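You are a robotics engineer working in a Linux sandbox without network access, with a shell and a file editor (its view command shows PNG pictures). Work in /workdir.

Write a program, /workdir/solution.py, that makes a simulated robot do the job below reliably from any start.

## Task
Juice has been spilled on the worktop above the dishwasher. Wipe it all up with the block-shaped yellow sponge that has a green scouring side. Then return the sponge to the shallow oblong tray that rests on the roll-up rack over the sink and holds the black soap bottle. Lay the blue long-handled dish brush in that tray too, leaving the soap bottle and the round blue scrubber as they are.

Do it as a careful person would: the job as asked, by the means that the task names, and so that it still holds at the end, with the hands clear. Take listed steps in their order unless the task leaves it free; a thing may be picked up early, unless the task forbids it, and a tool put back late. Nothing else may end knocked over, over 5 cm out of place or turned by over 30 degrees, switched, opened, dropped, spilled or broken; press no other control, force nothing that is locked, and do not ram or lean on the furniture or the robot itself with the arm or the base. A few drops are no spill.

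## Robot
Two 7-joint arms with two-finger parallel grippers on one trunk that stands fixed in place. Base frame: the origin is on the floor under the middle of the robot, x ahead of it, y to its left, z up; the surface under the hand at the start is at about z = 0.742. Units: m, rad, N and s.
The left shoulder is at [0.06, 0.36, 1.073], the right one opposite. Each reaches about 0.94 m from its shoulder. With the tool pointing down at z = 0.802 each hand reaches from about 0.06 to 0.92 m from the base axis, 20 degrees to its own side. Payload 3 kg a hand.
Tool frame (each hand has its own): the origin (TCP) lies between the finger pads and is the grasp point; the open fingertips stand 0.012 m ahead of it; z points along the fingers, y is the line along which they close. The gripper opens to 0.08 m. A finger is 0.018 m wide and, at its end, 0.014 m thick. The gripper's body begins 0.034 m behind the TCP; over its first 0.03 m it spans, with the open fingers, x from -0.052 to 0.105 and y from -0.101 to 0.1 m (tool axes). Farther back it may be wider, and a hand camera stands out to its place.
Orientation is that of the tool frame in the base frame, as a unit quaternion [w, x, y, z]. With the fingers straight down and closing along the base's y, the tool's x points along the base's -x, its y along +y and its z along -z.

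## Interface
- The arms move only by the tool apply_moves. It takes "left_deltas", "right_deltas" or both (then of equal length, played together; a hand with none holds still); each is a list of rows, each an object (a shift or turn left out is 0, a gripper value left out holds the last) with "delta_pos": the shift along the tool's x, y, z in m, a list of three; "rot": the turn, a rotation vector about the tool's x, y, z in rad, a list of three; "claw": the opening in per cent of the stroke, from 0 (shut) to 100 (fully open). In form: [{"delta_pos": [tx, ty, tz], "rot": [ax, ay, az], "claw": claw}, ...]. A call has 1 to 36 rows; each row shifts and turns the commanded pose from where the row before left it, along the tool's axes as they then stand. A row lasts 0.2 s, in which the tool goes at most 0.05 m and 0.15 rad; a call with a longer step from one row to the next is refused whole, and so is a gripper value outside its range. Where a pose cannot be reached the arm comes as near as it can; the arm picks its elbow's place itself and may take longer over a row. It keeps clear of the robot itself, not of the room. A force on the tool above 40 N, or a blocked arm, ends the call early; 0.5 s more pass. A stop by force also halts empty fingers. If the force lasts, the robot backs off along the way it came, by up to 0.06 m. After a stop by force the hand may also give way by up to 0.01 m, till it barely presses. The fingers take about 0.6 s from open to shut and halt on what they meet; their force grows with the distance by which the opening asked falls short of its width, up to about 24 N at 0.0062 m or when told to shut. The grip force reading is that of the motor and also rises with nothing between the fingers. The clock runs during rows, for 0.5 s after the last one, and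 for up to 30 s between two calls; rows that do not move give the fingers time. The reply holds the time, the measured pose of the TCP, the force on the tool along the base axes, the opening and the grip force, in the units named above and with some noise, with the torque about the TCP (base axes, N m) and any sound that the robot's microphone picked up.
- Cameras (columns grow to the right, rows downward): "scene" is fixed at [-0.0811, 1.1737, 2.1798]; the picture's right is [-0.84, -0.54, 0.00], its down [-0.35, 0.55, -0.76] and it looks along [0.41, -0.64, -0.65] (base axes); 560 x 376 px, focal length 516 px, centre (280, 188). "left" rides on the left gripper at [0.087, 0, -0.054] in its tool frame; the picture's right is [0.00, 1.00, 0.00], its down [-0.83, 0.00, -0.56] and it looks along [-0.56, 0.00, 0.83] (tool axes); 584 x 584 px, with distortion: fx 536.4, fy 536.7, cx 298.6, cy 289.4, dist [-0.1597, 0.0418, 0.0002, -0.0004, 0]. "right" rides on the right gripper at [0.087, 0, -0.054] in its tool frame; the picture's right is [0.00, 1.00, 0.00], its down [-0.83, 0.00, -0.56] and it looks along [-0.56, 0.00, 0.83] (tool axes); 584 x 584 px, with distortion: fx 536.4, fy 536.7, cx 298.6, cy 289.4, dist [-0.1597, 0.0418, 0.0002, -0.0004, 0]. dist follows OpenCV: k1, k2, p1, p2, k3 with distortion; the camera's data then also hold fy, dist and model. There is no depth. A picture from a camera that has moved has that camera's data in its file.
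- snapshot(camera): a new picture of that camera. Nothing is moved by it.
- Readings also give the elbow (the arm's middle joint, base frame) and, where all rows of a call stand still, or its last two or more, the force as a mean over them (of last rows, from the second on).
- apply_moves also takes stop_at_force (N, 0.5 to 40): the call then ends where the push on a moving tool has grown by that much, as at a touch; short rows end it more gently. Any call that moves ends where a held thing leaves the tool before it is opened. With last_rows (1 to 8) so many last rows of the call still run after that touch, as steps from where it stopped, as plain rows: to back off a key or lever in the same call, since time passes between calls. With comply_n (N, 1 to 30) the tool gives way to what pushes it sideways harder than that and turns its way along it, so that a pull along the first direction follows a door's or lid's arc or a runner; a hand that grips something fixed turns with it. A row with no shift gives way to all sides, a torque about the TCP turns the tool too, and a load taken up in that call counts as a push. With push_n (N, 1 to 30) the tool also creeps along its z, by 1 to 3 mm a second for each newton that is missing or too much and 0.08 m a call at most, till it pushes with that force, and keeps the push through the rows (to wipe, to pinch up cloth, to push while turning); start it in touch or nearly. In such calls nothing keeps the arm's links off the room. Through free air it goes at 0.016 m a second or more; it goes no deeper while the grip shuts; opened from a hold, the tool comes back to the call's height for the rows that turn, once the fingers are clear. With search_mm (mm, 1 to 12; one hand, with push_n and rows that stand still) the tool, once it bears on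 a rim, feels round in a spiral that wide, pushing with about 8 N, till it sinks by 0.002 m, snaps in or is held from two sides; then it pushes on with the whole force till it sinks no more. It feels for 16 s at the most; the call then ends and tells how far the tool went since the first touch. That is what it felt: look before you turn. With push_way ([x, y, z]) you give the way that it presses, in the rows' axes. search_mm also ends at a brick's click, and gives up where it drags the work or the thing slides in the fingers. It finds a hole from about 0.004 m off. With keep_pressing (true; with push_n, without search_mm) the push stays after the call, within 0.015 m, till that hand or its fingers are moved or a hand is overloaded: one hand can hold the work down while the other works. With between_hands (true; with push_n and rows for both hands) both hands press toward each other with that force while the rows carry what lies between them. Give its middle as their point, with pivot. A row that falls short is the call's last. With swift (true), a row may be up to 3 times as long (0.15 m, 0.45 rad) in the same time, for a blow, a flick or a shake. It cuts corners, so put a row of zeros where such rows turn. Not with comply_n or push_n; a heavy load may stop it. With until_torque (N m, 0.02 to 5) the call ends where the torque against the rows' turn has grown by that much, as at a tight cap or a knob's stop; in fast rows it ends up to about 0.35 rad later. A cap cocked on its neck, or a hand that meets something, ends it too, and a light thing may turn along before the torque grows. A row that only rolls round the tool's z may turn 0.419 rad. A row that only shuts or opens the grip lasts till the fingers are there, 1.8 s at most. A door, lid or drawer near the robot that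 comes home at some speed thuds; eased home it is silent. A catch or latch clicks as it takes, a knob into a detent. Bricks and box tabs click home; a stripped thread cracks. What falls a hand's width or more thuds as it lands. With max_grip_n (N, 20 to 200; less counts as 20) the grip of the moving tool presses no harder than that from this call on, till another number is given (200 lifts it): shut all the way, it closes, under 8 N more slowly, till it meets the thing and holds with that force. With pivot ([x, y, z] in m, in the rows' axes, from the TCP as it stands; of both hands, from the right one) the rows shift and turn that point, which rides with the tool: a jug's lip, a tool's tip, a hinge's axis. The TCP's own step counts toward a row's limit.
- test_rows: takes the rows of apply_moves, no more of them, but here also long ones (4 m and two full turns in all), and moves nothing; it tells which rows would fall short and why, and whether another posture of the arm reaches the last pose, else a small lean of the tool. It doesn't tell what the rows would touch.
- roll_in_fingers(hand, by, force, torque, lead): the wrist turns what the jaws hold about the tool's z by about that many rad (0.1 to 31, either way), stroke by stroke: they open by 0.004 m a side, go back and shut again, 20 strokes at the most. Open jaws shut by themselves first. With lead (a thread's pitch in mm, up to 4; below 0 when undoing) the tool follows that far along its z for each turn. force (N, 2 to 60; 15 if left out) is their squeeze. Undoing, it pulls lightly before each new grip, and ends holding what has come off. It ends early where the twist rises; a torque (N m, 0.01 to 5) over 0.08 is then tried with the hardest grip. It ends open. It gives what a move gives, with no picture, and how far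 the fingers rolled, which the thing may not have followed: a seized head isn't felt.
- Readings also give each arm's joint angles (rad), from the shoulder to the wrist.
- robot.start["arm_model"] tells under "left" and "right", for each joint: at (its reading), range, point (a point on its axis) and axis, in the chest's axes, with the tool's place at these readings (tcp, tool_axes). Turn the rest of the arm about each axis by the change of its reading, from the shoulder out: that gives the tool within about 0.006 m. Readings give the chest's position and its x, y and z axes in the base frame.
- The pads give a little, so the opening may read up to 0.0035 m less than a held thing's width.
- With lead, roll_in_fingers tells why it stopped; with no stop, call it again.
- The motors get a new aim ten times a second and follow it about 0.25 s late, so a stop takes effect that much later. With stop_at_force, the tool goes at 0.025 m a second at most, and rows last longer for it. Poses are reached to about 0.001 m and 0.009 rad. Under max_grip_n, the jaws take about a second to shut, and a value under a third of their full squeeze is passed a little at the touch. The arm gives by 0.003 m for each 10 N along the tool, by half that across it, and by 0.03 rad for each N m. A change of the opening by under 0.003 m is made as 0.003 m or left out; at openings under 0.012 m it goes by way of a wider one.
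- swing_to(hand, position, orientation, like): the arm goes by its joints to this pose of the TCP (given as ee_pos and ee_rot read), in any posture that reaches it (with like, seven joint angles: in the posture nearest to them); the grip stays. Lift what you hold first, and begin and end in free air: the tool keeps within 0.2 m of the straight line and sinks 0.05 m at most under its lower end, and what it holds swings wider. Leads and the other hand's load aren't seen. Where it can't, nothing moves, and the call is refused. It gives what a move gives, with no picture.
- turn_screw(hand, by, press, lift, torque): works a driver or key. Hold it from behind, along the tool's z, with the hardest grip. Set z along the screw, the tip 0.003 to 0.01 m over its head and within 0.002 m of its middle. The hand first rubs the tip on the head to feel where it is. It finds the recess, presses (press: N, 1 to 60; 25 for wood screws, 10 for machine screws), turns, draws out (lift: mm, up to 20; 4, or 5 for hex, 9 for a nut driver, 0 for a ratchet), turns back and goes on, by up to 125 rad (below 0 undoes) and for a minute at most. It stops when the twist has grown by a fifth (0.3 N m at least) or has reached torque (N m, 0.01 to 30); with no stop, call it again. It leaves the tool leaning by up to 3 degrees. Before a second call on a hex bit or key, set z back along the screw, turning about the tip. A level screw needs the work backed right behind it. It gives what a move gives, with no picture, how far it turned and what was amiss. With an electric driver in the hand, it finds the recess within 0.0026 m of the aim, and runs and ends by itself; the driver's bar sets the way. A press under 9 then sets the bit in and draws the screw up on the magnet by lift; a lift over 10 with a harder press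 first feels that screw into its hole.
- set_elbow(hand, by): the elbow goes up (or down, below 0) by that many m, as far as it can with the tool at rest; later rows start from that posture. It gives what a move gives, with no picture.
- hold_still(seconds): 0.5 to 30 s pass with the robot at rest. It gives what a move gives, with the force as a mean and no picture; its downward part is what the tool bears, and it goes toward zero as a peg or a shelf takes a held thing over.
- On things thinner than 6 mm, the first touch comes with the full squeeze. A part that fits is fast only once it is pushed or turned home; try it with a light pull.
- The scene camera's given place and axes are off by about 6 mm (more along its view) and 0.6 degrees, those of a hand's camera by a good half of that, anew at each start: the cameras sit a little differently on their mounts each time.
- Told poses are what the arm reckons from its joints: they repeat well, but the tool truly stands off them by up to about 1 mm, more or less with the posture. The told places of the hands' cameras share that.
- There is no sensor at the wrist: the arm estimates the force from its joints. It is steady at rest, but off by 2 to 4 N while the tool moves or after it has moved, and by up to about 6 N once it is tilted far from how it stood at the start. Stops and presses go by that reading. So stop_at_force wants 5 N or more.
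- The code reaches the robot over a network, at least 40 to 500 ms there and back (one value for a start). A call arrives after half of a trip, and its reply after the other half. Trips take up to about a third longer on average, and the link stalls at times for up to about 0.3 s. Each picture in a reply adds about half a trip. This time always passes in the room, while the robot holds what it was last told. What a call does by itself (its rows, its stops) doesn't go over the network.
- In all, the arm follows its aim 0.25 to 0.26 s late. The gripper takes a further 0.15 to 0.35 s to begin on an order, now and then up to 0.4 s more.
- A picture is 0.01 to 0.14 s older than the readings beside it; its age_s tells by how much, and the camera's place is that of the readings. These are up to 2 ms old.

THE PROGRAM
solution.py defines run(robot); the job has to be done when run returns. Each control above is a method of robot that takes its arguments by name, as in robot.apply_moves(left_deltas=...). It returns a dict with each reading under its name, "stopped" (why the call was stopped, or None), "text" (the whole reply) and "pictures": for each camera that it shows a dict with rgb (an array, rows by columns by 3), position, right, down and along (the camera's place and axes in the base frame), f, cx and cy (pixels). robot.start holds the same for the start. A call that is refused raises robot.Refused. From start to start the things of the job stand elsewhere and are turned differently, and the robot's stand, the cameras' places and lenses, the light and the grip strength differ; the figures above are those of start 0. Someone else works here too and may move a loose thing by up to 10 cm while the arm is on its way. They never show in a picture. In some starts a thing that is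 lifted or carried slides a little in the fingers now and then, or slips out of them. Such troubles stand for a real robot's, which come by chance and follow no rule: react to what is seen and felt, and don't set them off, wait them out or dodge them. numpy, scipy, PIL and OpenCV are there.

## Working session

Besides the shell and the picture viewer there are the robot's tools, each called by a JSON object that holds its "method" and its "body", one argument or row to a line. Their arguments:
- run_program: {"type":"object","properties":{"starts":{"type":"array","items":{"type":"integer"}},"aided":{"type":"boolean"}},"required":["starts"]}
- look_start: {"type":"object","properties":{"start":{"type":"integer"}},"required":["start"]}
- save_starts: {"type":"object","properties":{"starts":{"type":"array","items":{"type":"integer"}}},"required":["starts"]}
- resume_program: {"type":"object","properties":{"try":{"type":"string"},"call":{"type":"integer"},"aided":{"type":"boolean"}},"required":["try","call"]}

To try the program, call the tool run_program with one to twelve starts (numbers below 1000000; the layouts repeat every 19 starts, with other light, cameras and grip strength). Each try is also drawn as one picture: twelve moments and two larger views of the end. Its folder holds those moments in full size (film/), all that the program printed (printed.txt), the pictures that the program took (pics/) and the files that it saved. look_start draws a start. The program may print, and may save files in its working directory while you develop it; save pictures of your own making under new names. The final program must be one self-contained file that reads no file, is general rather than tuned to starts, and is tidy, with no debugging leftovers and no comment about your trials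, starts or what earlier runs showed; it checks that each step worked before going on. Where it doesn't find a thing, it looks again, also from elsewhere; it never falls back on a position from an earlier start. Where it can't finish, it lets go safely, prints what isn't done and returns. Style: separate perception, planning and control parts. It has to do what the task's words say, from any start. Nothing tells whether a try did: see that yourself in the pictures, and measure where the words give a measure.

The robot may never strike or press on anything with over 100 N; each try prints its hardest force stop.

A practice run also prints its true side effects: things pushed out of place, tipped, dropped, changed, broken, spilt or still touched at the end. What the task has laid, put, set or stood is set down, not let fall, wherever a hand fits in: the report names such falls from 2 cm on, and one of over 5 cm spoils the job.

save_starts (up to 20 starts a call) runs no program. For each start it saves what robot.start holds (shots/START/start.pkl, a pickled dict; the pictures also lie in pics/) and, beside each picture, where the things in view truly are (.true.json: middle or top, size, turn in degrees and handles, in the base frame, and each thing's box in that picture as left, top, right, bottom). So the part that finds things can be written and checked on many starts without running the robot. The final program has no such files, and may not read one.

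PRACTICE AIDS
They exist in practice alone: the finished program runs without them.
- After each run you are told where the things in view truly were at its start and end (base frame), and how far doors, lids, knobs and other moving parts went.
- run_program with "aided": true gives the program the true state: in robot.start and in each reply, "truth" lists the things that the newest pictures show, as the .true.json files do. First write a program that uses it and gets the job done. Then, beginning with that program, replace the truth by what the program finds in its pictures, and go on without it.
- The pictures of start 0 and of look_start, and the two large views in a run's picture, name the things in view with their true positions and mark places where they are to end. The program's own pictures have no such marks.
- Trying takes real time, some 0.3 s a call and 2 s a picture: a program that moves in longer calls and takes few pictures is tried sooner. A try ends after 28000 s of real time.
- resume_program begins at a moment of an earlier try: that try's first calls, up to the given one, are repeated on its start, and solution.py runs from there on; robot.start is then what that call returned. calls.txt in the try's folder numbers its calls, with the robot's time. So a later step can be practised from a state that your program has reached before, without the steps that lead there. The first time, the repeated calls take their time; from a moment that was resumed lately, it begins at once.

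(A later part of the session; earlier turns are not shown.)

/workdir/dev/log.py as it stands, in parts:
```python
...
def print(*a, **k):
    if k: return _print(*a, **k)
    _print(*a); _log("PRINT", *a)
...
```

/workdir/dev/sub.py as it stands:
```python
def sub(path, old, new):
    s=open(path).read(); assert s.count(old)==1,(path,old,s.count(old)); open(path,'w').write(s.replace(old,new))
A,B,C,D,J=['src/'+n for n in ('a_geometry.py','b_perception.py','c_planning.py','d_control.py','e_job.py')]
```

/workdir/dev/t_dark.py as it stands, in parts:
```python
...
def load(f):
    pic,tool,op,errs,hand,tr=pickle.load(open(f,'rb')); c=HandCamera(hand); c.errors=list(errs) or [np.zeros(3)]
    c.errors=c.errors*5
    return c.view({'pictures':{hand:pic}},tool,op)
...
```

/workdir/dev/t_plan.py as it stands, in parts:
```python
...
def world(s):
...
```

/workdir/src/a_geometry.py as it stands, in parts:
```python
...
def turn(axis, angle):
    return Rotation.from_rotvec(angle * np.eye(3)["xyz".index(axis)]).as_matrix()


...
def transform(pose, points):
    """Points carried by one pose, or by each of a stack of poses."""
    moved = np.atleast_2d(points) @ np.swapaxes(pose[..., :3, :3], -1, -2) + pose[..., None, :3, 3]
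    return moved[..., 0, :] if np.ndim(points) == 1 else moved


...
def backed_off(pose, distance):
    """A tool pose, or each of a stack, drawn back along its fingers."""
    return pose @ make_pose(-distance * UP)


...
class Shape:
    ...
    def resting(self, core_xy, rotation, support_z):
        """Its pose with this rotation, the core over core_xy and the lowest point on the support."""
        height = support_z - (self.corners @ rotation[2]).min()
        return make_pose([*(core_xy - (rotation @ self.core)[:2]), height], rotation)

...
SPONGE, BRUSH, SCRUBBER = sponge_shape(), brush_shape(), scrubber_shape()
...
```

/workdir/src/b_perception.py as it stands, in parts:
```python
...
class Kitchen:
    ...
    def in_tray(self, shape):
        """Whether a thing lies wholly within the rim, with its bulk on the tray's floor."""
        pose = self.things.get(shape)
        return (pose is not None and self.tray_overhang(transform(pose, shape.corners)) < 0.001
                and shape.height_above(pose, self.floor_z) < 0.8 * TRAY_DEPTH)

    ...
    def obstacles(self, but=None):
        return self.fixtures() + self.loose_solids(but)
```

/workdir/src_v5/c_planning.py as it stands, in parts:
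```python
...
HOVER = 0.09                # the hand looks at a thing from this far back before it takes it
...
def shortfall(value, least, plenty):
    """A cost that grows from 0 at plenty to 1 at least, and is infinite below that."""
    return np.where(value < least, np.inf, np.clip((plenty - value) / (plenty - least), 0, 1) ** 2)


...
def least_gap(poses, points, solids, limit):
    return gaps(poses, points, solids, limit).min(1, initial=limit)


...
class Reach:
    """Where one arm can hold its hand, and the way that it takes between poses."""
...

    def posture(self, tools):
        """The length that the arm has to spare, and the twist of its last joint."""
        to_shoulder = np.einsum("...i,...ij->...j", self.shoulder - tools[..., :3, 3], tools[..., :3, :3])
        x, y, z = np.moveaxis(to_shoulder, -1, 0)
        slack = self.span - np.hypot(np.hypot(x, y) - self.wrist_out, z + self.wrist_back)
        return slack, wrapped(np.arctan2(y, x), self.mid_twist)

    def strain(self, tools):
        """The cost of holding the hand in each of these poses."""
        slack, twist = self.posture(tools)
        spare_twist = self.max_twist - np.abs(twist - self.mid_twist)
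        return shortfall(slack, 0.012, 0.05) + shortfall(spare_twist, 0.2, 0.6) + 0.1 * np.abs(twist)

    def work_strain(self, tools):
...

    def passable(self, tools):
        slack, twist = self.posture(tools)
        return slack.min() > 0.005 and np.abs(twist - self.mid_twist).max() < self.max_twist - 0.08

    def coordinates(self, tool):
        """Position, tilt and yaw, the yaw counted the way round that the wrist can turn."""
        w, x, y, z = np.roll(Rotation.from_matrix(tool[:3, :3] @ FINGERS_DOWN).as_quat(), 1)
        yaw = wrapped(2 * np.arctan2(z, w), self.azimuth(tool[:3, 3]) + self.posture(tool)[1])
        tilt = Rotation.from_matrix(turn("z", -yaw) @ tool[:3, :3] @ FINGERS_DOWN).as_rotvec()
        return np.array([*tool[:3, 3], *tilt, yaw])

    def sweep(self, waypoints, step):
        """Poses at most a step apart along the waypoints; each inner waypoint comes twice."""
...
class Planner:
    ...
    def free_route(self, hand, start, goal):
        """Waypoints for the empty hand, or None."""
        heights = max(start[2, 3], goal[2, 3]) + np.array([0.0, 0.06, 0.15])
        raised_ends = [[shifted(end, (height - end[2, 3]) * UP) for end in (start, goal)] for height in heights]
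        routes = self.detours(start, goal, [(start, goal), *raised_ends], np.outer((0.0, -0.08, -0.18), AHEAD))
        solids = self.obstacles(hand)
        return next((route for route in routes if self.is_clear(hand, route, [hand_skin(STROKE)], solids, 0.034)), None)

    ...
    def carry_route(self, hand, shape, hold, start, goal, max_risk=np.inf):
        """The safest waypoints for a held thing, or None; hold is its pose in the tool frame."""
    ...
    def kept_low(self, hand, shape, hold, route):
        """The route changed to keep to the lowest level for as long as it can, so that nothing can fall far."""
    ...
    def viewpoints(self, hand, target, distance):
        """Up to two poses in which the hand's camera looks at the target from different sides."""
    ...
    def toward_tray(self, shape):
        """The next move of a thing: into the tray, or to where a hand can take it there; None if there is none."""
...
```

```bash
cd /workdir; cat src/b_perception.py
```

```text
# ======================================================================================
# Perception
# ======================================================================================

SLIDE_AND_TURN = (0, 1, 5)          # free parameters of a fit: shifts x, y, z, turns x, y, z
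ALL_FREE = (0, 1, 2, 3, 4, 5)
UNDER_HAND = {SPONGE: SLIDE_AND_TURN, BRUSH: (0, 1)}    # from so near, the camera sees little of the brush
BETWEEN_PADS = {SPONGE: (0, 2, 4), BRUSH: ()}
CLEAR_MATCH = {SPONGE: 0.9, BRUSH: 0.845, SCRUBBER: 0.85}
FAIR_MATCH = {SPONGE: 0.75, BRUSH: 0.72, SCRUBBER: 0.7}


def disc(radius):
    size = 2 * max(1, int(round(radius))) + 1
    return cv2.getStructuringElement(cv2.MORPH_ELLIPSE, (size, size))


def morph(mask, operation, radius):
    return cv2.morphologyEx(mask.astype(np.uint8), operation, disc(radius)) > 0


def blobs(mask, min_area):
    """Connected pieces of a mask, the largest first."""
    count, labels, stats, _ = cv2.connectedComponentsWithStats(mask.astype(np.uint8))
    areas = stats[:, cv2.CC_STAT_AREA]
    return [labels == i for i in sorted(range(1, count), key=lambda i: -areas[i]) if areas[i] >= min_area]


def without_specks(mask, min_area):
    _, labels, stats, _ = cv2.connectedComponentsWithStats(mask.astype(np.uint8))
    return mask & (stats[:, cv2.CC_STAT_AREA] >= min_area)[labels]


class View:
    """One picture, undistorted, with the place of its camera."""

    def __init__(self, picture):
        self.origin = np.array(picture["position"], float)
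        self.axes = np.array([picture["right"], picture["down"], picture["along"]], float)
        self.focal = np.array([picture["f"], picture.get("fy", picture["f"])])
        pad = 30 if "dist" in picture else 0
        self.centre = np.array([picture["cx"], picture["cy"]]) + pad
        height, width = picture["rgb"].shape[:2]
        given, padded = (np.array([[self.focal[0], 0, cx], [0, self.focal[1], cy], [0, 0, 1]])
                         for cx, cy in (self.centre - pad, self.centre))
        us, vs = cv2.initUndistortRectifyMap(given, np.array(picture.get("dist", [0.0] * 5), float), None, padded,
                                             (width + 2 * pad, height + 2 * pad), cv2.CV_32FC1)
        rgb = cv2.remap(picture["rgb"], us, vs, cv2.INTER_LINEAR, borderMode=cv2.BORDER_REPLICATE)
        self.rgb = cv2.GaussianBlur(rgb.astype(np.float32) / 255, (0, 0), 0.7)
        self.visible = (us > 1) & (us < width - 2) & (vs > 1) & (vs < height - 2)
        self.hue, self.saturation, self.value = cv2.split(cv2.cvtColor(self.rgb, cv2.COLOR_RGB2HSV))

    def depth(self, points):
        return (points - self.origin) @ self.axes[2]

    def project(self, points):
        local = (points - self.origin) @ self.axes.T
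        return local[..., :2] / np.maximum(local[..., 2:], 0.01) * self.focal + self.centre

    def scale(self, point):
        """Pixels per metre at the point."""
        return self.focal[0] / max(self.depth(point), 0.03)

    def on_plane(self, pixels, z):
        flat = (np.asarray(pixels, float) - self.centre) / self.focal
        rays = flat @ self.axes[:2] + self.axes[2]
        return self.origin + rays * (z - self.origin[2]) / np.minimum(rays[..., 2:], -1e-3)

    def sample(self, image, points):
        """The image's values where a two-dimensional array of points appears; zero outside."""
        pixels = self.project(points).astype(np.float32)
        return cv2.remap(np.asarray(image, np.float32), pixels[..., 0], pixels[..., 1], cv2.INTER_LINEAR)

    def sees(self, points):
        return self.sample(self.visible, points) > 0.99

    def draw(self, corner_sets):
        """The silhouette of convex bodies."""
        canvas = np.zeros(self.visible.shape, np.uint8)
        for corners in corner_sets:
            if self.depth(corners).max() > 0.02:
                outline = cv2.convexHull(np.round(self.project(corners) * 4).astype(np.int32))
                cv2.fillConvexPoly(canvas, outline, 1, shift=2)
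        return canvas > 0

    def hide(self, corner_sets, margin):
        """Leave the pixels that these bodies cover out of account."""
        self.hide_pixels(self.draw(corner_sets), margin)

    def hide_pixels(self, mask, margin):
        self.visible &= ~morph(mask, cv2.MORPH_DILATE, margin)

    def hued(self, low, high, saturation):
        return (self.hue > low) & (self.hue < high) & (self.saturation > saturation) & (self.value > 0.06)

    @cached_property
    def colours(self):
        """The pixels that have the colours of each shape."""
        bluish, lit = self.hued(180, 216, 0.42), self.value > 0.22 * np.percentile(self.value, 75)
        lit_blue = morph(bluish & lit, cv2.MORPH_OPEN, 1)
        blue = morph(bluish & morph(lit_blue, cv2.MORPH_CLOSE, 25), cv2.MORPH_OPEN, 1)
        green = morph(self.hued(110, 158, 0.45), cv2.MORPH_OPEN, 1)
        yellow = morph(self.hued(41, 110, 0.58), cv2.MORPH_OPEN, 1)
        stripe = yellow & morph(blue, cv2.MORPH_CLOSE, 15)
        sponge = ndimage.binary_propagation(green, mask=morph(green | yellow & ~stripe, cv2.MORPH_CLOSE, 2))
        return {BRUSH: blue, SCRUBBER: blue | stripe, SPONGE: sponge}

    def mask(self, shape):
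        return self.colours[shape] & self.visible


def outline_distance(polygons, pixels):
    """Signed distance of pixels from the outline of the hulls of these point sets."""
    distances = []
    for points in polygons:
        hull = points[cv2.convexHull(points.astype(np.float32), returnPoints=False)[:, 0]]
        edges = np.roll(hull, -1, axis=0) - hull
        normals = edges[:, ::-1] * [1, -1] / (np.linalg.norm(edges, axis=1, keepdims=True) + 1e-9)
        distances.append((pixels @ normals.T - (hull * normals).sum(1)).max(1))
    return np.min(distances, axis=0)


def fit_pads(view, tool, shift):
    """Refine the shift, in the tool frame, at which a hand's camera shows its open pads.

    Returns the number of edge pixels that agree, and the shift.
    """
    pad = np.array([(0.009, 0.0493, 0.0098), (0.009, 0.04, 0.0098), (0.009, 0.0493, -0.0039),
                    (0.009, 0.0405, -0.0141), (-0.0077, 0.04, 0.0123), (-0.0077, 0.04, -0.0059)])

    def outlines(shift):
        return [transform(tool, pad * [1, side, 1] + shift) for side in (-1, 1)]

    def misfit(shift):
        return outline_distance([view.project(corners) for corners in outlines(shift)], pixels) + 0.5

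    for band, tolerance in ((35, 6.0), (15, 2.0)):
        drawn = view.draw(outlines(shift)) & view.visible
        if not drawn.any():
            return 0, shift
        near = (cv2.distanceTransform((~drawn).astype(np.uint8), cv2.DIST_L2, 3) < band) & view.visible
        dark = morph(view.value < 1.5 * np.median(view.value[drawn]) + 0.04, cv2.MORPH_OPEN, 5) & near
        edge = dark & ~morph(dark, cv2.MORPH_ERODE, 1) & morph(near, cv2.MORPH_ERODE, 2)
        pixels = np.argwhere(edge)[::4, ::-1].astype(float)
        if len(pixels) < 20:
            return 0, shift
        shift = least_squares(misfit, shift, loss="cauchy", f_scale=tolerance, x_scale=1e-3).x
    return (np.abs(misfit(shift)) < 2).sum(), shift


class HandCamera:
    """Turns a hand's pictures into views, with the fingers left out and the mount's error corrected."""

    def __init__(self, hand):
        self.hand = hand
        self.pad_fits = []

    def mount_error(self):
        """How far, in the tool frame, the camera sits off its told place, by the clearest fits of the pads."""
        most = max((agreeing for agreeing, _ in self.pad_fits), default=0)
        shifts = [shift for agreeing, shift in self.pad_fits if agreeing > max(0.75 * most, 20)]
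        return -np.median(shifts, axis=0) if shifts else np.zeros(3)

    def view(self, reply, tool, opening):
        view = View(reply["pictures"][self.hand])
        if opening > STROKE - 0.001 and len(self.pad_fits) < 10:
            starts = [np.zeros(3)] + [np.array([0.004 * x, 0.0, 0.006 * z]) for x in (-1, 1) for z in (-1, 1)]
            self.pad_fits.append(max((fit_pads(view, tool, start) for start in starts), key=lambda fit: fit[0]))
        view.origin += tool[:3, :3] @ self.mount_error()
        view.hide([transform(tool, finger.corners) for finger in finger_solids(opening, 0.003)], 3)
        return view


class Silhouette:
    """The pixels of a thing's colour that one view shows around a guessed pose."""

    def __init__(self, view, shape, pose):
        self.view, self.shape = view, shape
        self.scale = view.scale(transform(pose, shape.core))
        near = ndimage.distance_transform_edt(~self.drawn(pose)) < 0.025 * self.scale
        solid = without_specks(view.mask(shape), (0.005 * self.scale) ** 2)
        closed = morph(solid, cv2.MORPH_CLOSE, min(0.003 * self.scale, 22))
        self.mask = ndimage.binary_fill_holes(closed) & view.visible & near
        inner = morph(view.visible & near, cv2.MORPH_ERODE, 2)
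        edge = np.argwhere(self.mask & ~morph(self.mask, cv2.MORPH_ERODE, 1) & inner)[:, ::-1]
        self.edge = edge[::max(1, len(edge) // 150)].astype(float)
        self.gap = ndimage.distance_transform_edt(view.visible & ~self.mask)

    def drawn(self, pose):
        return self.view.draw(self.shape.outlines(pose))

    def residuals(self, pose):
        """Misfits in millimetres: of the seen edge from the model's, and of the model from the seen pixels."""
        polygons = [self.view.project(corners) for corners in self.shape.outlines(pose)]
        spill = ndimage.map_coordinates(self.gap, np.vstack(polygons).T[::-1], order=1, mode="nearest")
        edges = outline_distance(polygons, self.edge) + 0.5
        return np.concatenate([edges, spill]) * 1000 / self.scale

    def overlap(self, pose):
        """Shared and joint area of the model's and the seen silhouette, in square metres."""
        drawn = self.drawn(pose) & self.view.visible
        return np.array([(drawn & self.mask).sum(), (drawn | self.mask).sum()]) / self.scale ** 2


@dataclass
class Sighting:
    pose: np.ndarray
    match: float        # shared over joint area of the silhouettes
    area: float         # shared area

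    def merit(self):
        return self.match ** 2 * self.area


def fit(shape, views, pose, free, axes=np.eye(3), stiffness=0.02):
    """Refine a pose until the shape's outline matches what the views show of its colour."""
    def varied(start, values):
        step = np.zeros(6)
        step[list(free)] = values
        spin = Rotation.from_rotvec(axes @ step[3:] / 100).as_matrix()
        pivot = transform(start, shape.core)
        return make_pose(pivot - spin @ pivot + axes @ step[:3] / 1000, spin) @ start

    silhouettes = []
    for tolerance in (6.0, 1.0):
        silhouettes = [Silhouette(view, shape, pose) for view in views]
        seen = [silhouette for silhouette in silhouettes if len(silhouette.edge) > 12]
        if not seen:
            return Sighting(pose, 0.0, 0.0)
        if not free:
            break
        result = least_squares(
            lambda values: np.concatenate([s.residuals(varied(pose, values - 1)) for s in seen]
                                          + [stiffness * (values - 1)]),
            np.ones(len(free)), loss="cauchy", f_scale=tolerance, diff_step=None, x_scale=10.0,
            ftol=1e-3, xtol=1e-3, max_nfev=40, jac="2-point")
        pose = varied(pose, result.x - 1)
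    shared, joint = sum(silhouette.overlap(pose) for silhouette in silhouettes)
    return Sighting(pose, shared / max(joint, 1e-9), shared)


def guesses(shape, view, support_z, attitude, allowed):
    """Up to two distinct rough poses that would explain the coloured blobs of a view, the likeliest first."""
    mask = morph(view.mask(shape), cv2.MORPH_CLOSE, 3)
    gap = ndimage.distance_transform_edt(view.visible & ~mask).astype(np.float32)
    coloured = np.argwhere(mask)[:, ::-1].astype(float)
    scored = []
    for blob in blobs(mask, 25)[:4]:
        thickness = ndimage.distance_transform_edt(blob)
        pixel = np.argwhere(thickness > 0.8 * thickness.max()).mean(0)[::-1]
        core = view.on_plane(pixel, support_z + ((shape.core - shape.corners) @ attitude[2]).max())
        nearby = coloured[np.linalg.norm(coloured - pixel, axis=1) < 2.5 * shape.radius * view.scale(core)]
        if not allowed(core) or not len(nearby):
            continue
        nearby, tolerance = nearby[::len(nearby) // 200 + 1], 0.01 * view.scale(core)
        for yaw in np.arange(0, shape.period, np.pi / 24):
            pose = shape.resting(core[:2], turn("z", yaw) @ attitude, support_z)
            unexplained = outline_distance([view.project(corners) for corners in shape.outlines(pose)], nearby)
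            unseen = view.sample(gap, transform(pose, shape.skin[::3])[None])
            score = np.prod([np.exp(-(np.maximum(miss, 0) / tolerance) ** 2).mean() for miss in (unexplained, unseen)])
            scored.append((score, pose))
    poses = [pose for _, pose in sorted(scored, key=lambda item: -item[0])]
    return poses[:1] + list(itertools.islice((p for p in poses if shape.displacement(p, poses[0]) > 0.07), 1))


def spot(shape, views, support_z, allowed):
    """The best rough sighting that any one of the views gives, or None."""
    sightings = [fit(shape, [view], pose, SLIDE_AND_TURN) for view in views
                 for pose in guesses(shape, view, support_z, shape.attitudes[0], allowed)]
    sightings = [s for s in sightings if s.match > 0.4 and allowed(transform(s.pose, shape.core))]
    return max(sightings, key=Sighting.merit, default=None)


def measure(shape, views, support_z, allowed):
    """The full pose from close views, or None; unusual attitudes are tried where the usual one fits badly."""
    best = None
    for attitude in shape.attitudes:
        sightings = [fit(shape, views, pose, SLIDE_AND_TURN)
                     for view in views for pose in guesses(shape, view, support_z, attitude, allowed)]
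        if sightings:
            sighting = fit(shape, views, max(sightings, key=Sighting.merit).pose, ALL_FREE)
            best = max(filter(None, (best, sighting)), key=Sighting.merit)
            if best.match > CLEAR_MATCH[shape]:
                break
    return best


def settle(shape, views, sighting, support_z):
    """The sighting laid flat on its support, unless the views speak against that."""
    flat = fit(shape, views, shape.levelled(sighting.pose, support_z), SLIDE_AND_TURN)
    agrees = shape.displacement(flat.pose, sighting.pose) < 0.012 or flat.match > sighting.match - 0.03
    return flat if agrees else sighting


class HoldWatch:
    """Follows a thing in the fingers: it keeps its place in the hand camera's picture unless it slides."""

    def __init__(self, shape, hold, view, tool):
        self.shape, self.hold = shape, hold
        self.seen = self.fitted(view, tool, hold)
        self.reference = Silhouette(view, shape, tool @ self.seen.pose)
        self.least_match = max(self.seen.match - 0.14, 0.4)

    @property
    def lost_track(self):
        return self.seen.match < self.least_match

    def fitted(self, view, tool, hold):
        sighting = fit(self.shape, [view], tool @ hold, BETWEEN_PADS[self.shape], tool[:3, :3], stiffness=0.2)
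        return Sighting(np.linalg.inv(tool) @ sighting.pose, sighting.match, sighting.area)

    def update(self, view, tool):
        """Take in a new view; returns whether the thing has slid."""
        now = Silhouette(view, self.shape, tool @ self.seen.pose)
        changed = (now.mask ^ self.reference.mask) & view.visible & self.reference.view.visible
        if morph(changed, cv2.MORPH_OPEN, 6).sum() < 0.04 * self.reference.mask.sum():
            return False
        before, self.seen = self.seen, self.fitted(view, tool, self.seen.pose)
        self.reference = Silhouette(view, self.shape, tool @ self.seen.pose)
        hold, self.hold = self.hold, self.seen.pose @ np.linalg.inv(before.pose) @ self.hold
        return self.shape.displacement(hold, self.hold) > 0.004


def plane_grid(centre, half, spacing, yaw=0.0):
    """A level grid of points; rows run along the yawed x."""
    xs, ys = np.meshgrid(*(np.arange(-h, h + spacing / 2, spacing) for h in half), indexing="ij")
    return np.stack([xs, ys, np.zeros_like(xs)], axis=-1) @ turn("z", yaw).T + centre


def find_tray(views, scrubber_at, floor_z):
    """The tray's pose (middle of its floor, x toward the wall) from its bright rim around the scrubber."""
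    spacing, centre = 0.001, np.array([*scrubber_at[:2], floor_z + TRAY_DEPTH])
    along, across = np.round((TRAY_HALF - 0.003) / spacing).astype(int)

    def rim_evidence(yaw):
        grid = plane_grid(centre, 2 * TRAY_HALF - 0.04, spacing, yaw)
        ends, sides = np.zeros((2, *grid.shape[:2]))
        for view in views:
            bright = cv2.GaussianBlur(np.log(view.sample(view.value, grid) + 0.05), (0, 0), 1.0)
            clear = morph(view.sees(grid) & (view.sample(view.saturation, grid) < 0.45), cv2.MORPH_ERODE, 6)
            for axis, total in enumerate((ends, sides)):
                beside = np.maximum(np.roll(bright, 5, axis), np.roll(bright, -5, axis))
                total += np.clip(bright - beside, -0.05, 0.12) * clear
        ends = ndimage.uniform_filter1d(ends, 2 * across - 20, axis=1)
        sides = ndimage.uniform_filter1d(sides, 2 * along - 20, axis=0)
        score = (ends[:-2 * along, across:-across] + 0.5 * ends[2 * along:, across:-across]
                 + sides[along:-along, :-2 * across] + sides[along:-along, 2 * across:]) / len(views)
        i, j = np.unravel_index(score.argmax(), score.shape)
        return score[i, j], yaw, grid[i + along, j + across]

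    _, rough_yaw, _ = max((rim_evidence(yaw) for yaw in np.arange(-0.3, 0.31, 0.03)), key=lambda r: r[0])
    score, yaw, middle = max((rim_evidence(rough_yaw + yaw) for yaw in np.arange(-0.02, 0.021, 0.005)),
                             key=lambda r: r[0])
    return Sighting(make_pose([*middle[:2], floor_z], turn("z", yaw)), score, 0.0)


def find_bottle(views, tray):
    """The foot of the black bottle: the place in the tray above which the views are dark."""
    feet = plane_grid(tray[:3, 3], TRAY_FLOOR_HALF - 0.025, 0.005, heading(tray))
    dark, seen = np.zeros((2, *feet.shape[:2]))
    for view, height, side in itertools.product(views, (0.05, 0.09, 0.13), (-0.025, 0.0, 0.025)):
        points = feet + height * UP + side * tray[:3, 1]
        open_view = view.sees(points) & (view.sample(view.mask(SCRUBBER) & (view.value > 0.3), points) < 0.5)
        dark += open_view * (view.sample(view.value, points) < 0.25)
        seen += open_view
    share = dark / (seen + 3)
    return feet[share > 0.9 * share.max()].mean(0) if share.max() > 0.4 else None


def find_towel_stand(views, area):
    """The foot of the paper towel stand, from the golden wire ring that it stands on, or None."""
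    spacing = 0.003
    grid = plane_grid(area[0] + 0.006 * UP, area[1], spacing)
    radius = TOWEL_STAND_RADIUS / spacing
    kernel = np.hypot(*np.mgrid[-35:36, -35:36])
    kernel = (np.abs(kernel - radius) < 2).astype(np.float32)
    votes = np.zeros(grid.shape[:2])
    for view in views:
        gold = view.hued(37, 52, 0.5) & view.visible & ~morph(view.mask(SPONGE), cv2.MORPH_DILATE, 5)
        gold = morph(view.sample(gold, grid) > 0.3, cv2.MORPH_DILATE, 1)
        votes += cv2.filter2D(gold.astype(np.float32), -1, kernel / kernel.sum())
    best = np.unravel_index(votes.argmax(), votes.shape)
    return grid[best] - 0.006 * UP if votes[best] > 0.3 else None


def brown_patches(view, grid, min_area):
    """Where on a level grid the view shows brown liquid amid the pale worktop."""
    spacing = np.linalg.norm(grid[0, 1] - grid[0, 0])
    logs = np.log(view.sample(view.rgb, grid) + 0.02)
    seen = view.sees(grid)
    pale = seen & (view.sample(view.saturation, grid) < 0.36) & (view.sample(view.value, grid) > 0.3)
    if pale.sum() < 100:
        return np.zeros_like(seen)
    redder, yellower = (tint - np.median(tint[pale])
                        for tint in (logs[..., 0] - logs[..., 1], logs[..., 1] - logs[..., 2]))
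    brown = seen & (redder > 0.12) & (redder < 0.45) & (yellower > 0.1) & (yellower < 2.3 * redder)
    found = np.zeros_like(brown)
    for blob in blobs(morph(brown, cv2.MORPH_OPEN, 1), min_area / spacing ** 2):
        around = seen & morph(blob, cv2.MORPH_DILATE, 0.008 / spacing) & ~morph(blob, cv2.MORPH_DILATE, 0.003 / spacing)
        if around.any() and pale[around].mean() > 0.5 and np.median(redder[blob]) - np.median(redder[around]) > 0.12:
            found |= blob
    return found


def find_juice(views, area, min_area):
    """Points of an area (middle, half sizes) that show juice, and that no view shows far from any juice."""
    grid = plane_grid(*area, 0.002)
    patches = [brown_patches(view, grid, min_area) for view in views]
    juice = np.any(patches, axis=0)
    for view, patch in zip(views, patches):
        pale = view.sees(grid) & (view.sample(view.saturation, grid) < 0.3) & (view.sample(view.value, grid) > 0.3)
        juice &= morph(patch, cv2.MORPH_DILATE, 8) | ~morph(pale, cv2.MORPH_ERODE, 3)
    return grid[juice]


@dataclass
class Kitchen:
    """What is known of the scene. The worktop lies left of the tray, whose far end is at the wall."""
    worktop_z: float = USUAL_WORKTOP_HEIGHT
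    wall_x: float = None
    sink_y: float = None        # of the edge between the sink and the worktop
    tray: np.ndarray = None
    scrubber: np.ndarray = None
    bottle: np.ndarray = None
    towel_stand: np.ndarray = None
    juice: np.ndarray = field(default_factory=lambda: np.empty((0, 3)))
    things: dict = field(default_factory=dict)      # the poses of the sponge and the brush

    @property
    def floor_z(self):
        return self.worktop_z + TRAY_FLOOR_ABOVE_WORKTOP

    @property
    def front_x(self):
        return self.wall_x - USABLE_WORKTOP_DEPTH

    def lay_out(self):
        """Place the wall and the sink by where the tray stands now."""
        self.wall_x, self.sink_y = self.tray[:2, 3] + TRAY_HALF + [0.0, 0.04]

    def worktop_area(self):
        """Middle and half sizes of the worktop beside the sink."""
        half = np.array([USABLE_WORKTOP_DEPTH / 2, 0.35])
        return np.array([self.front_x + half[0], self.sink_y + half[1], self.worktop_z]), half

    def within_bounds(self, point):
        return self.front_x - 0.1 < point[0] < self.wall_x + 0.05 and -0.4 < point[1] - self.sink_y < 0.75

    def tray_overhang(self, points):
        """How far points stand out over the tray's outline; negative inside it."""
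        return (np.abs(transform(np.linalg.inv(self.tray), points)[..., :2]) - TRAY_HALF).max()

    def support_z(self, point):
        if self.tray_overhang(point) < 0:
            return self.floor_z
        return self.worktop_z + (RACK_ABOVE_WORKTOP if point[1] < self.sink_y - 0.015 else 0.0)

    def has_room_for(self, shape, pose):
        """Whether a thing could be there: neither in the scrubber nor sunk into the worktop."""
        from_scrubber = np.linalg.norm(transform(pose, shape.core)[:2] - self.scrubber[:2, 3])
        return from_scrubber > SCRUBBER_RADIUS + 0.01 and shape.bottom(pose) > self.worktop_z - 0.02

    def in_tray(self, shape):
        """Whether a thing lies wholly within the rim, with its bulk on the tray's floor."""
        pose = self.things.get(shape)
        return (pose is not None and self.tray_overhang(transform(pose, shape.corners)) < 0.001
                and shape.height_above(pose, self.floor_z) < 0.8 * TRAY_DEPTH)

    def tray_contents(self):
        if self.bottle is None:
            bottle = box((0.06, TRAY_HALF[0]), (-TRAY_HALF[1], TRAY_HALF[1]), (0, BOTTLE_HEIGHT)).at(self.tray)
        else:
            bottle = cylinder(self.bottle, BOTTLE_RADIUS, BOTTLE_HEIGHT)
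        return [bottle, cylinder(self.scrubber[:3, 3], SCRUBBER_RADIUS, SCRUBBER_HEIGHT)]

    def fixtures(self):
        """All that stays as it is, the worktop first."""
        z = self.worktop_z
        worktop = box((0.2, 1.6), (-1.5, 1.5), (z - 0.3, z))
        if self.tray is None:
            return [worktop]
        wall_x, sink_y = self.wall_x, self.sink_y
        wall = box((wall_x, wall_x + 0.3), (-1.5, 1.5), (z, z + 1))
        rack = box((self.front_x, wall_x), (sink_y - 0.8, sink_y), (z - 0.1, z + RACK_ABOVE_WORKTOP))
        tap = box((wall_x - 0.24, wall_x), (sink_y - 0.8, sink_y - 0.39), (z, z + 0.6))
        (long, wide), (inner_long, inner_wide) = TRAY_HALF, TRAY_HALF - 0.007
        rim = [box(xs, ys, (-0.003, TRAY_DEPTH)).at(self.tray) for side in (-1, 1)
               for xs, ys in (((side * inner_long, side * long), (-wide, wide)),
                              ((-long, long), (side * inner_wide, side * wide)))]
        if self.towel_stand is None:
            towels = box((wall_x - 0.17, wall_x), (sink_y + 0.5, sink_y + 0.8), (z, z + TOWEL_STAND_HEIGHT))
        else:
            towels = cylinder(self.towel_stand, TOWEL_STAND_RADIUS + 0.012, TOWEL_STAND_HEIGHT)
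        return [worktop, wall, rack, tap, towels, *rim, *self.tray_contents()]

    def loose_solids(self, but=None):
        return [solid for shape, pose in self.things.items() if shape is not but for solid in shape.solids(pose)]

    def obstacles(self, but=None):
        return self.fixtures() + self.loose_solids(but)
```

```bash
cd /workdir; cat dev/log.py dev/build.sh dev/t_plan.py; ls runs/023_start1014 | head -80; tail -5 runs/023_start1014/calls.txt
```

```text
# ---------------- dev logging (not part of the final program)
import time as _time, pickle as _pickle
np.set_printoptions(precision=3, suppress=True, linewidth=200)
_S = {"t": 0.0, "truth": {}, "n": 0}
def _log(*a):
    with open("log.txt", "a") as f: print("%6.1f" % _S["t"], *a, file=f)
_print = print
def print(*a, **k):
    if k: return _print(*a, **k)
    _print(*a); _log("PRINT", *a)
def _note(r):
    _S["t"] = r.get("time_s", _S["t"])
    t = r.get("truth")
    if t:
        for x in (t["things"] if isinstance(t, dict) else t): _S["truth"][x["name"]] = x
def _err(shape, pose):
    x = _S["truth"].get(shape.name)
    s = "at %s yaw %.0f tilt %.0f bottom %.4f" % (transform(pose, shape.core), np.degrees(heading(pose)), np.degrees(np.arccos(min(1, pose[2, 2]))), shape.bottom(pose))
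    if x:
        c = transform(pose, np.array([0.082, 0, 0.025]) if shape is BRUSH else np.zeros(3))
        s += " ERR %s yaw %.1f" % (np.round((c - x["centre"]) * 1e3, 1), (np.degrees(heading(pose)) - x.get("yaw", 92) + 90) % 180 - 90)
    return s
_play = Arm.play
def _p(self, rows, **o):
    r = _play(self, rows, **o); _note(self.reading); R = self.reading; h = self.hand
    _log("   mv", h[0], len(rows), {k: v for k, v in o.items() if k != "push_way"} or "", R[h + "_ee_pos"], "F", R[h + "_force"], "w", R[h + "_gripper_width"], R[h + "_grip_force"], (r or "")[:150])
    return r
Arm.play = _p
_view = HandCamera.view
def _l(self, reply, tool, opening):
    v = _view(self, reply, tool, opening); _note(reply); _S["n"] += 1
    _pickle.dump((reply["pictures"][self.hand], tool, opening, self.pad_fits, self.hand, reply.get("truth")), open("v%02d.pkl" % _S["n"], "wb")); _log("   look", self.hand[0], "v%02d" % _S["n"])
    return v
HandCamera.view = _l
_fit = fit
_depth = [0]
def _wrap(name):
    f = globals()[name]
    def g(shape, *a, **k):
        _depth[0] += 1
        try: r = f(shape, *a, **k)
        finally: _depth[0] -= 1
        if _depth[0] == 0: _log(" ", name, shape.name, "none" if r is None else "m %.2f %s" % (r.match, _err(shape, r.pose)))
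        return r
    globals()[name] = g
for _n in ("fit", "spot", "measure", "settle"): _wrap(_n)
def _wrapj(name, show):
    f = getattr(Job, name)
    def g(self, *a):
        if name == "carry_out":
            p = a[0]; G = p.grasp.pose
            _log("PLAN", p.shape.name, p.hand, "site", G[:3, 3], "tilt/yaw", self.arms[p.hand].reach.coordinates(self.kitchen.things[p.shape] @ G)[[3, 4, 6]], "goal", p.goal[:3, 3], "%.0f" % np.degrees(heading(p.goal)), "cost %.1f" % p.cost, "strokes", len(p.strokes))
        r = f(self, *a)
        if show: _log(name.upper(), show(self, r))
        return r
    setattr(Job, name, g)
_wrapj("carry_out", None)
_wrapj("measure_tray", lambda j, r: (r, j.kitchen.tray[:3, 3], round(np.degrees(heading(j.kitchen.tray)), 1), j.kitchen.scrubber[:3, 3], j.kitchen.bottle, list(j.heights.values())))
_wrapj("survey", lambda j, r: (np.array(list(j.heights.values())), j.kitchen.towel_stand, len(j.kitchen.juice) * 0.04, j.kitchen.juice.min(0), j.kitchen.juice.max(0)))
_wrapj("look_for_juice", lambda j, r: (len(j.juice_left) * 0.04, j.juice_left.mean(0) if len(j.juice_left) else None))
_wrapj("has_slid", lambda j, r: r)

#!/bin/sh
cd /workdir && cat src/*.py > solution.py && if [ "$1" = log ]; then cat dev/log.py >> solution.py; fi; python3 -m py_compile solution.py && wc -l solution.py
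import sys,time; sys.path.insert(0,'dev')
from sheet import load,truth
exec(open('src/a_geometry.py').read()+open('src/b_perception.py').read()+open('src/c_planning.py').read())
np.set_printoptions(precision=3,suppress=True)
def world(s):
    d=load(s); t={x['name']:x for x in truth(s)}
    sp=np.array(t['sponge']['centre']); off=sp-[0.58,0.35,0.929]
    br=t['dish brush']; ya=np.radians(br['yaw'])+np.pi; head=np.array(br['centre'])-0.082*np.array([np.cos(ya),np.sin(ya),0])
    k=Kitchen(); k.tray=make_pose(off+[0.757,-0.153,0.932],turn('z',0.03)); k.scrubber=make_pose(off+[0.778,-0.138,0.932],turn('z',np.radians(-78)))
    k.lay_out(); k.bottle=off+[0.892,-0.16,0.932]; k.towel_stand=off+[0.866,0.562,0.915]
    g=plane_grid(off+[0.524,0.165,0.915],(0.044,0.054),0.002).reshape(-1,3); k.juice=g[(((g-off-[0.524,0.165,0.915])[:,:2]/[0.044,0.054])**2).sum(1)<1]
    k.things={SPONGE:make_pose(sp,turn('z',np.radians(92))),BRUSH:BRUSH.resting(head[:2],turn('z',ya),0.915)}
    return k,Planner(k,{h:Reach(d,h) for h in HANDS}),off
def desc(P,k,p):
    if p is None: return 'NONE'
    G=p.grasp.pose; st=k.things[p.shape] if not p.strokes else p.strokes[-1]
    r=P.carry_route(p.hand,p.shape,np.linalg.inv(G),st@G,p.goal@G)
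    c=P.reaches[p.hand].coordinates(k.things[p.shape]@G)
    intray=k.tray_overhang(p.goal[:3,3])<0
    g=transform(np.linalg.inv(k.tray),p.goal[:3,3])[:2] if intray else p.goal[:2,3]
    return '%s %s site %s tilt %s yaw %.1f -> %s %s %.0f cost %.1f lvl %.3f n%d'%(p.shape.name[:6],p.hand[0],G[[0,2],3],c[3:5].round(2),c[6],'TRAY' if intray else 'top',g,np.degrees(heading(p.goal)),p.cost,p.shape.bottom(r[1]@np.linalg.inv(G))-0.915,len(r))+' risk %.1f'%P.fall_risk(p.shape,np.linalg.inv(G),r)+' w%.3f'%p.grasp.width
def simulate(k,P,verbose=True):
    out=[]; t0=time.time()
    p=P.wiping(k.juice)
    if p is None:
        p=P.out_of_the_way(BRUSH); out.append('aside '+desc(P,k,p))
        if p is None: return False,out
        k.things[BRUSH]=p.goal; p=P.wiping(k.juice)
    out.append('wipe '+desc(P,k,p)+(' wyaw %.0f n%d'%(np.degrees(heading(p.strokes[0])),len(p.strokes)) if p else '')+' %.1fs'%(time.time()-t0))
    if p is None: return False,out
    k.things[SPONGE]=p.goal
    for sh in (SPONGE,BRUSH):
        for i in range(4):
            t0=time.time(); p=P.toward_tray(sh); out.append(desc(P,k,p)+' %.1fs'%(time.time()-t0))
            if p is None: return False,out
            k.things[sh]=p.goal
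            if k.in_tray(sh): break
        else: return False,out
    return True,out
if __name__=='__main__':
    for s in map(int,sys.argv[1:]):
        k,P,off=world(s); ok,out=simulate(k,P); print(s,ok); print('\n'.join('   '+o for o in out))
calls.txt
film
film.png
log.txt
pics
printed.txt
solution.py
v01.pkl
v02.pkl
v03.pkl
v04.pkl
v05.pkl
v06.pkl
v07.pkl
v08.pkl
v09.pkl
v10.pkl
v11.pkl
v12.pkl
v13.pkl
v14.pkl
v15.pkl
v16.pkl
v17.pkl
v18.pkl
v19.pkl
v20.pkl
v21.pkl
v22.pkl
v23.pkl
v24.pkl
v25.pkl
v26.pkl
v27.pkl
v28.pkl
v29.pkl
v30.pkl
v31.pkl
v32.pkl
v33.pkl
v34.pkl
v35.pkl
v36.pkl
v37.pkl
v38.pkl
v39.pkl
v40.pkl
v41.pkl
v42.pkl
v43.pkl
v44.pkl
v45.pkl
v46.pkl
v47.pkl
v48.pkl
v49.pkl
v50.pkl
131 225.0 s snapshot
132 227.2 s apply_moves
133 228.3 s apply_moves
134 229.3 s apply_moves
135 231.2 s apply_moves
```

```bash
cd /workdir; cat > dev/t_stuck.py <<'E'
import sys,pickle; sys.path.insert(0,'dev')
exec(open('dev/t_plan.py').read().split("if __name__")[0])
pic,tool,opening,_,hand,tr=pickle.load(open('runs/023_start1014/v50.pkl','rb'))
d=load(1014); R=Reach(d,'left')
print('span',R.span,'shoulder',R.shoulder)
print('grasp',tool[:3,3],R.posture(tool),R.coordinates(tool), 'hover',R.posture(backed_off(tool,HOVER)))
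for p in ([0.8025,0.2183,0.99],[0.8068,0.2145,1.0541]):
    t=tool.copy(); t[:3,3]=p; print(p,R.posture(t), R.posture(backed_off(t,HOVER)), backed_off(t,HOVER)[:3,3])
E
python3 dev/t_stuck.py; sed -n '/ 213.1/,$p' runs/023_start1014/log.txt | head -3; cat runs/023_start1014/printed.txt | tail -8
```

```text
span 0.7193390245499088 shoulder [0.06  0.36  1.073]
grasp [0.8   0.221 0.96 ] (np.float64(0.06450732870986309), np.float64(-0.5648266671056668)) [ 0.8    0.221  0.96   0.001 -0.092  0.    -0.742] hover (np.float64(0.05351737044678939), np.float64(-0.5648266671056668))
[0.8025, 0.2183, 0.99] (np.float64(0.05728603331476445), np.float64(-0.5601837023383727)) (np.float64(0.04252451293480475), np.float64(-0.5601837023383727)) [0.796 0.224 1.08 ]
[0.8068, 0.2145, 1.0541] (np.float64(0.038365760285628325), np.float64(-0.5522583044255382)) (np.float64(0.01585978419217582), np.float64(-0.5522583044255382)) [0.801 0.22  1.144]
 213.1    mv r 8  [0.4187, -0.4397, 1.1924] F [-1.2, 0.7, 0.5] w 0.08 0.0 
 216.5    mv l 12  [0.7944, 0.2275, 1.0482] F [-1.8, 0.9, 1.9] w 0.0796 0.1 
 216.5    look l v48
trying again: no clear way for the left hand
trying again: no clear way for the left hand
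trying again: no clear way for the left hand
trying again: no clear way for the left hand
trying again: no clear way for the left hand
giving up: the dish brush could not be laid in the tray
the hands could not be parked: no clear way for the left hand
not done: laying the dish brush in the tray
```

View /workdir/runs/023_start1014/film.png

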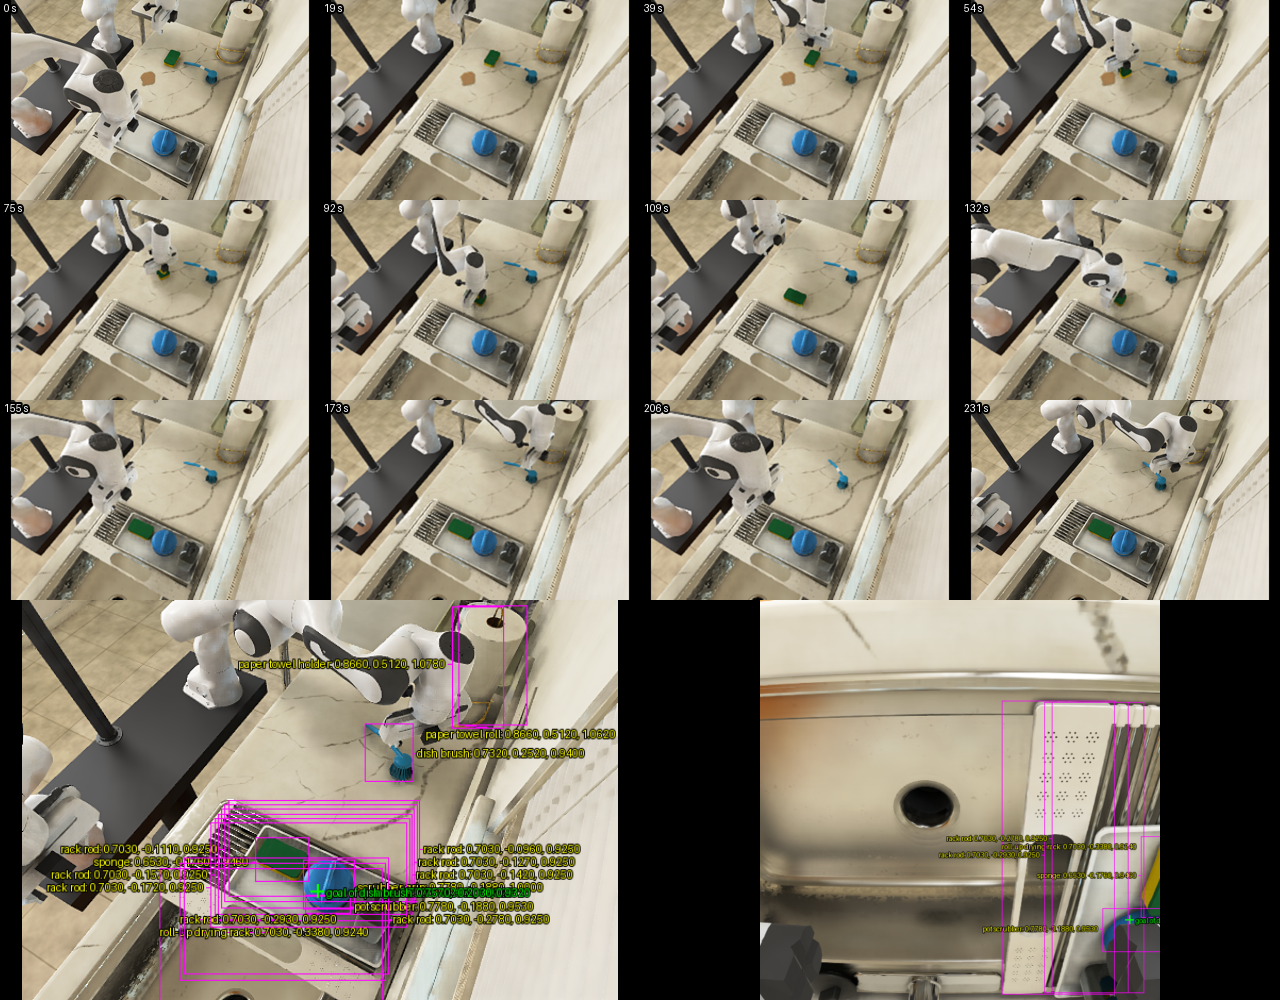

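```bash
cd /workdir; cat > dev/t_escape.py <<'E'
# after a slip anywhere on a carry: is there a way out for the empty hand?
import sys,pickle; sys.path.insert(0,'dev')
exec(open('dev/t_plan.py').read().split("if __name__")[0])
rng=np.random.default_rng(int(sys.argv[1])); bad=n=0
def clipped_back(R,tool):
    for d in np.arange(HOVER,-0.001,-0.002):
        t=backed_off(tool,d)
        if R.posture(t)[0]>0.002: return t
    return tool
for it in range(int(sys.argv[2])):
    s=int(rng.integers(19)) if it else 7
    k,P,off=world(s)
    p=P.toward_tray(SPONGE)
    for i in range(3):
        k.things[SPONGE]=p.goal
        if k.in_tray(SPONGE): break
        p=P.toward_tray(SPONGE)
    if it==0: k.things[BRUSH]=BRUSH.resting(np.array([0.803,0.218]),turn('z',np.radians(137)),0.915)
    else:
        for _ in range(100):
            b=BRUSH.resting(off[:2]+rng.uniform([0.55,0.0],[0.86,0.45]),turn('z',rng.uniform(0,6.28))@BRUSH.attitudes[rng.choice([0,0,0,1,2])],0.915)
            if least_gap(b[None],BRUSH.skin,k.obstacles(but=BRUSH)[1:],0.02)[0]>0.005: break
        k.things[BRUSH]=b
    for leg in range(3):
        p=P.toward_tray(BRUSH)
        if p is None: print(s,'no plan',k.things[BRUSH][:3,3]); break
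        G=p.grasp.pose; hold=np.linalg.inv(G); R=P.reaches[p.hand]; st=k.things[BRUSH]
        r=P.kept_low(p.hand,BRUSH,hold,P.carry_route(p.hand,BRUSH,hold,st@G,p.goal@G))
        for tool in R.sweep(r,0.03):
            k.things[BRUSH]=tool@hold
            t=clipped_back(R,tool); n+=1
            goals=P.viewpoints(p.hand,transform(k.things[BRUSH],BRUSH.middle)*[1,1,0]+[0,0,0.935],0.3)+[R.parking]
            fails=[i for i,g in enumerate(goals) if P.free_route(p.hand,t,g) is None]
            if fails: bad+=1; print(s,p.hand,'stuck',fails,len(goals),t[:3,3],np.round(R.posture(t),3))
        k.things[BRUSH]=p.goal
        if k.in_tray(BRUSH): break
print('bad',bad,'of',n)
E
time python3 dev/t_escape.py 0 6
```

```text
7 left stuck [0, 1, 2] 3 [0.806 0.215 1.047] [ 0.003 -0.559]
7 left stuck [0, 1, 2] 3 [0.806 0.215 1.047] [ 0.003 -0.559]
7 left stuck [0, 1, 2] 3 [0.801 0.204 1.061] [ 0.002 -0.633]
7 left stuck [0, 1, 2] 3 [0.796 0.193 1.075] [ 0.002 -0.708]
7 left stuck [0, 1, 2] 3 [0.79  0.182 1.081] [ 0.005 -0.782]
12 left stuck [0, 1, 2] 3 [0.815 0.182 1.056] [0.002 1.211]
12 left stuck [0, 1, 2] 3 [0.815 0.182 1.056] [0.002 1.211]
12 left stuck [0, 1, 2] 3 [0.805 0.167 1.08 ] [0.005 1.144]
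18 right stuck [0, 1, 2] 3 [0.716 0.021 1.051] [0.002 1.141]
18 right stuck [0, 1, 2] 3 [0.716 0.021 1.051] [0.002 1.141]
bad 10 of 379
real	0m44.402s
user	1m2.447s
sys	0m1.829s
```

```bash
cd /workdir; cat > /tmp/ed.py <<'E'
exec(open('dev/sub.py').read())
sub(C,'''    def posture(self, tools):
        """The length that the arm has to spare, and the twist of its last joint."""''','''    def posture(self, tools):
        """The length that the arm has to spare, and the twist of its last joint."""''')
sub(C,'''    def strain(self, tools):
        """The cost of holding the hand in each of these poses."""
        slack, twist = self.posture(tools)
        spare_twist = self.max_twist - np.abs(twist - self.mid_twist)
        return shortfall(slack, 0.012, 0.05) + shortfall(spare_twist, 0.2, 0.6) + 0.1 * np.abs(twist)
''','''    def spare_twist(self, twist):
        return self.max_twist - np.abs(twist - self.mid_twist)

    def strain(self, tools):
        """The cost of holding the hand in each of these poses."""
        slack, twist = self.posture(tools)
        return shortfall(slack, 0.012, 0.05) + shortfall(self.spare_twist(twist), 0.2, 0.6) + 0.1 * np.abs(twist)
''')
sub(C,'''    def passable(self, tools):
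        slack, twist = self.posture(tools)
        return slack.min() > 0.005 and np.abs(twist - self.mid_twist).max() < self.max_twist - 0.08
''','''    def passable(self, tools):
        """Whether the arm keeps off its limits along these poses, or at least comes no nearer than it starts."""
        slack, twist = self.posture(tools)
        spare = self.spare_twist(twist)
        return slack.min() > min(0.005, slack[0] - 0.001) and spare.min() > min(0.08, spare[0] - 0.01)
''')
E
python3 /tmp/ed.py; (python3 dev/t_escape.py 0 6 &  python3 dev/t_escape.py 1 40; wait)
```

```text
bad 0 of 379
bad 0 of 2188
```

```bash
cd /workdir; sh dev/build.sh log; cat dev/slips.py; cat dev/moved.py
```

```text
1832 solution.py
import sys,re,glob
for f in sorted(sum((glob.glob(a+'/log.txt') for a in sys.argv[1:]),[])):
    L=[l.rstrip() for l in open(f)]
    out=[]
    for i,l in enumerate(L):
        m=re.search(r'PLAN (dish brush|sponge) (\w+) site \[(.*?)\] tilt/yaw \[(.*?)\]',l)
        if m and m[1]!='sponge':
            j=i+1; g=None; res='ok'; t0=None; last=None
            while j<len(L) and 'PLAN' not in L[j]:
                mm=re.search(r'^\s*(\S+)\s+mv . (\d+) .*?\[(.*?)\] F .* w (\S+) (\S+)',L[j])
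                if mm and mm[2]!='1' and float(mm[5])>3 and g is None: g=(mm[4],mm[5])
                if mm and mm[2]=='1' and float(mm[5])>3 and g is None: t0=float(mm[1]); g0=(mm[4],mm[5])
                if 'left the tool' in L[j] and mm and float(mm[5])<2 and res=='ok': res='SLIP %.1fs tcp [%s]'%(float(mm[1])-t0,mm[3])
                if 'HAS_SLID True' in L[j] and res=='ok': res='slid'
                m2=re.search(r'settle dish brush m \S+ at \[(.*?)\] yaw (\S+) tilt (\S+)',L[j])
                if m2 and res.startswith('SLIP') and '->' not in res: res+=' -> [%s] yaw %s tilt %s'%m2.groups()
                j+=1
            print(f[5:17],m[2][0],'site',m[3].split()[0],m[3].split()[2],'tilt',' '.join('%.2f'%float(x) for x in m[4].split()),g0 if t0 else '',res)
import pickle,sys,re,glob,numpy as np
for run in sorted(sum((glob.glob(a) for a in sys.argv[1:]),[])):
    try: L=open(run+'/log.txt').read().split('\n')
    except: continue
    last={}; touched=set(); cur=None
    for l in L:
        m=re.search(r'PLAN (dish brush|sponge)',l)
        if m: cur=m[1]
        if "'stop_at_force': 10" in l: touched.add(cur)
        m=re.search(r'look . v(\d+)',l)
        if m:
            try: x=pickle.load(open(f'{run}/v{m[1]}.pkl','rb'))
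            except: continue
            if len(x)<6 or not x[5]: continue
            for t in x[5]:
                n=t['name']
                if n in('sponge','dish brush','pot scrubber','sponge tray','paper towel roll','soap pump') and 'centre' in t:
                    c=np.array(t['centre'])
                    if n in last and n not in touched and np.linalg.norm(c-last[n])>0.012: print(run,l.split()[0],n,last[n],c)
                    last[n]=c
```

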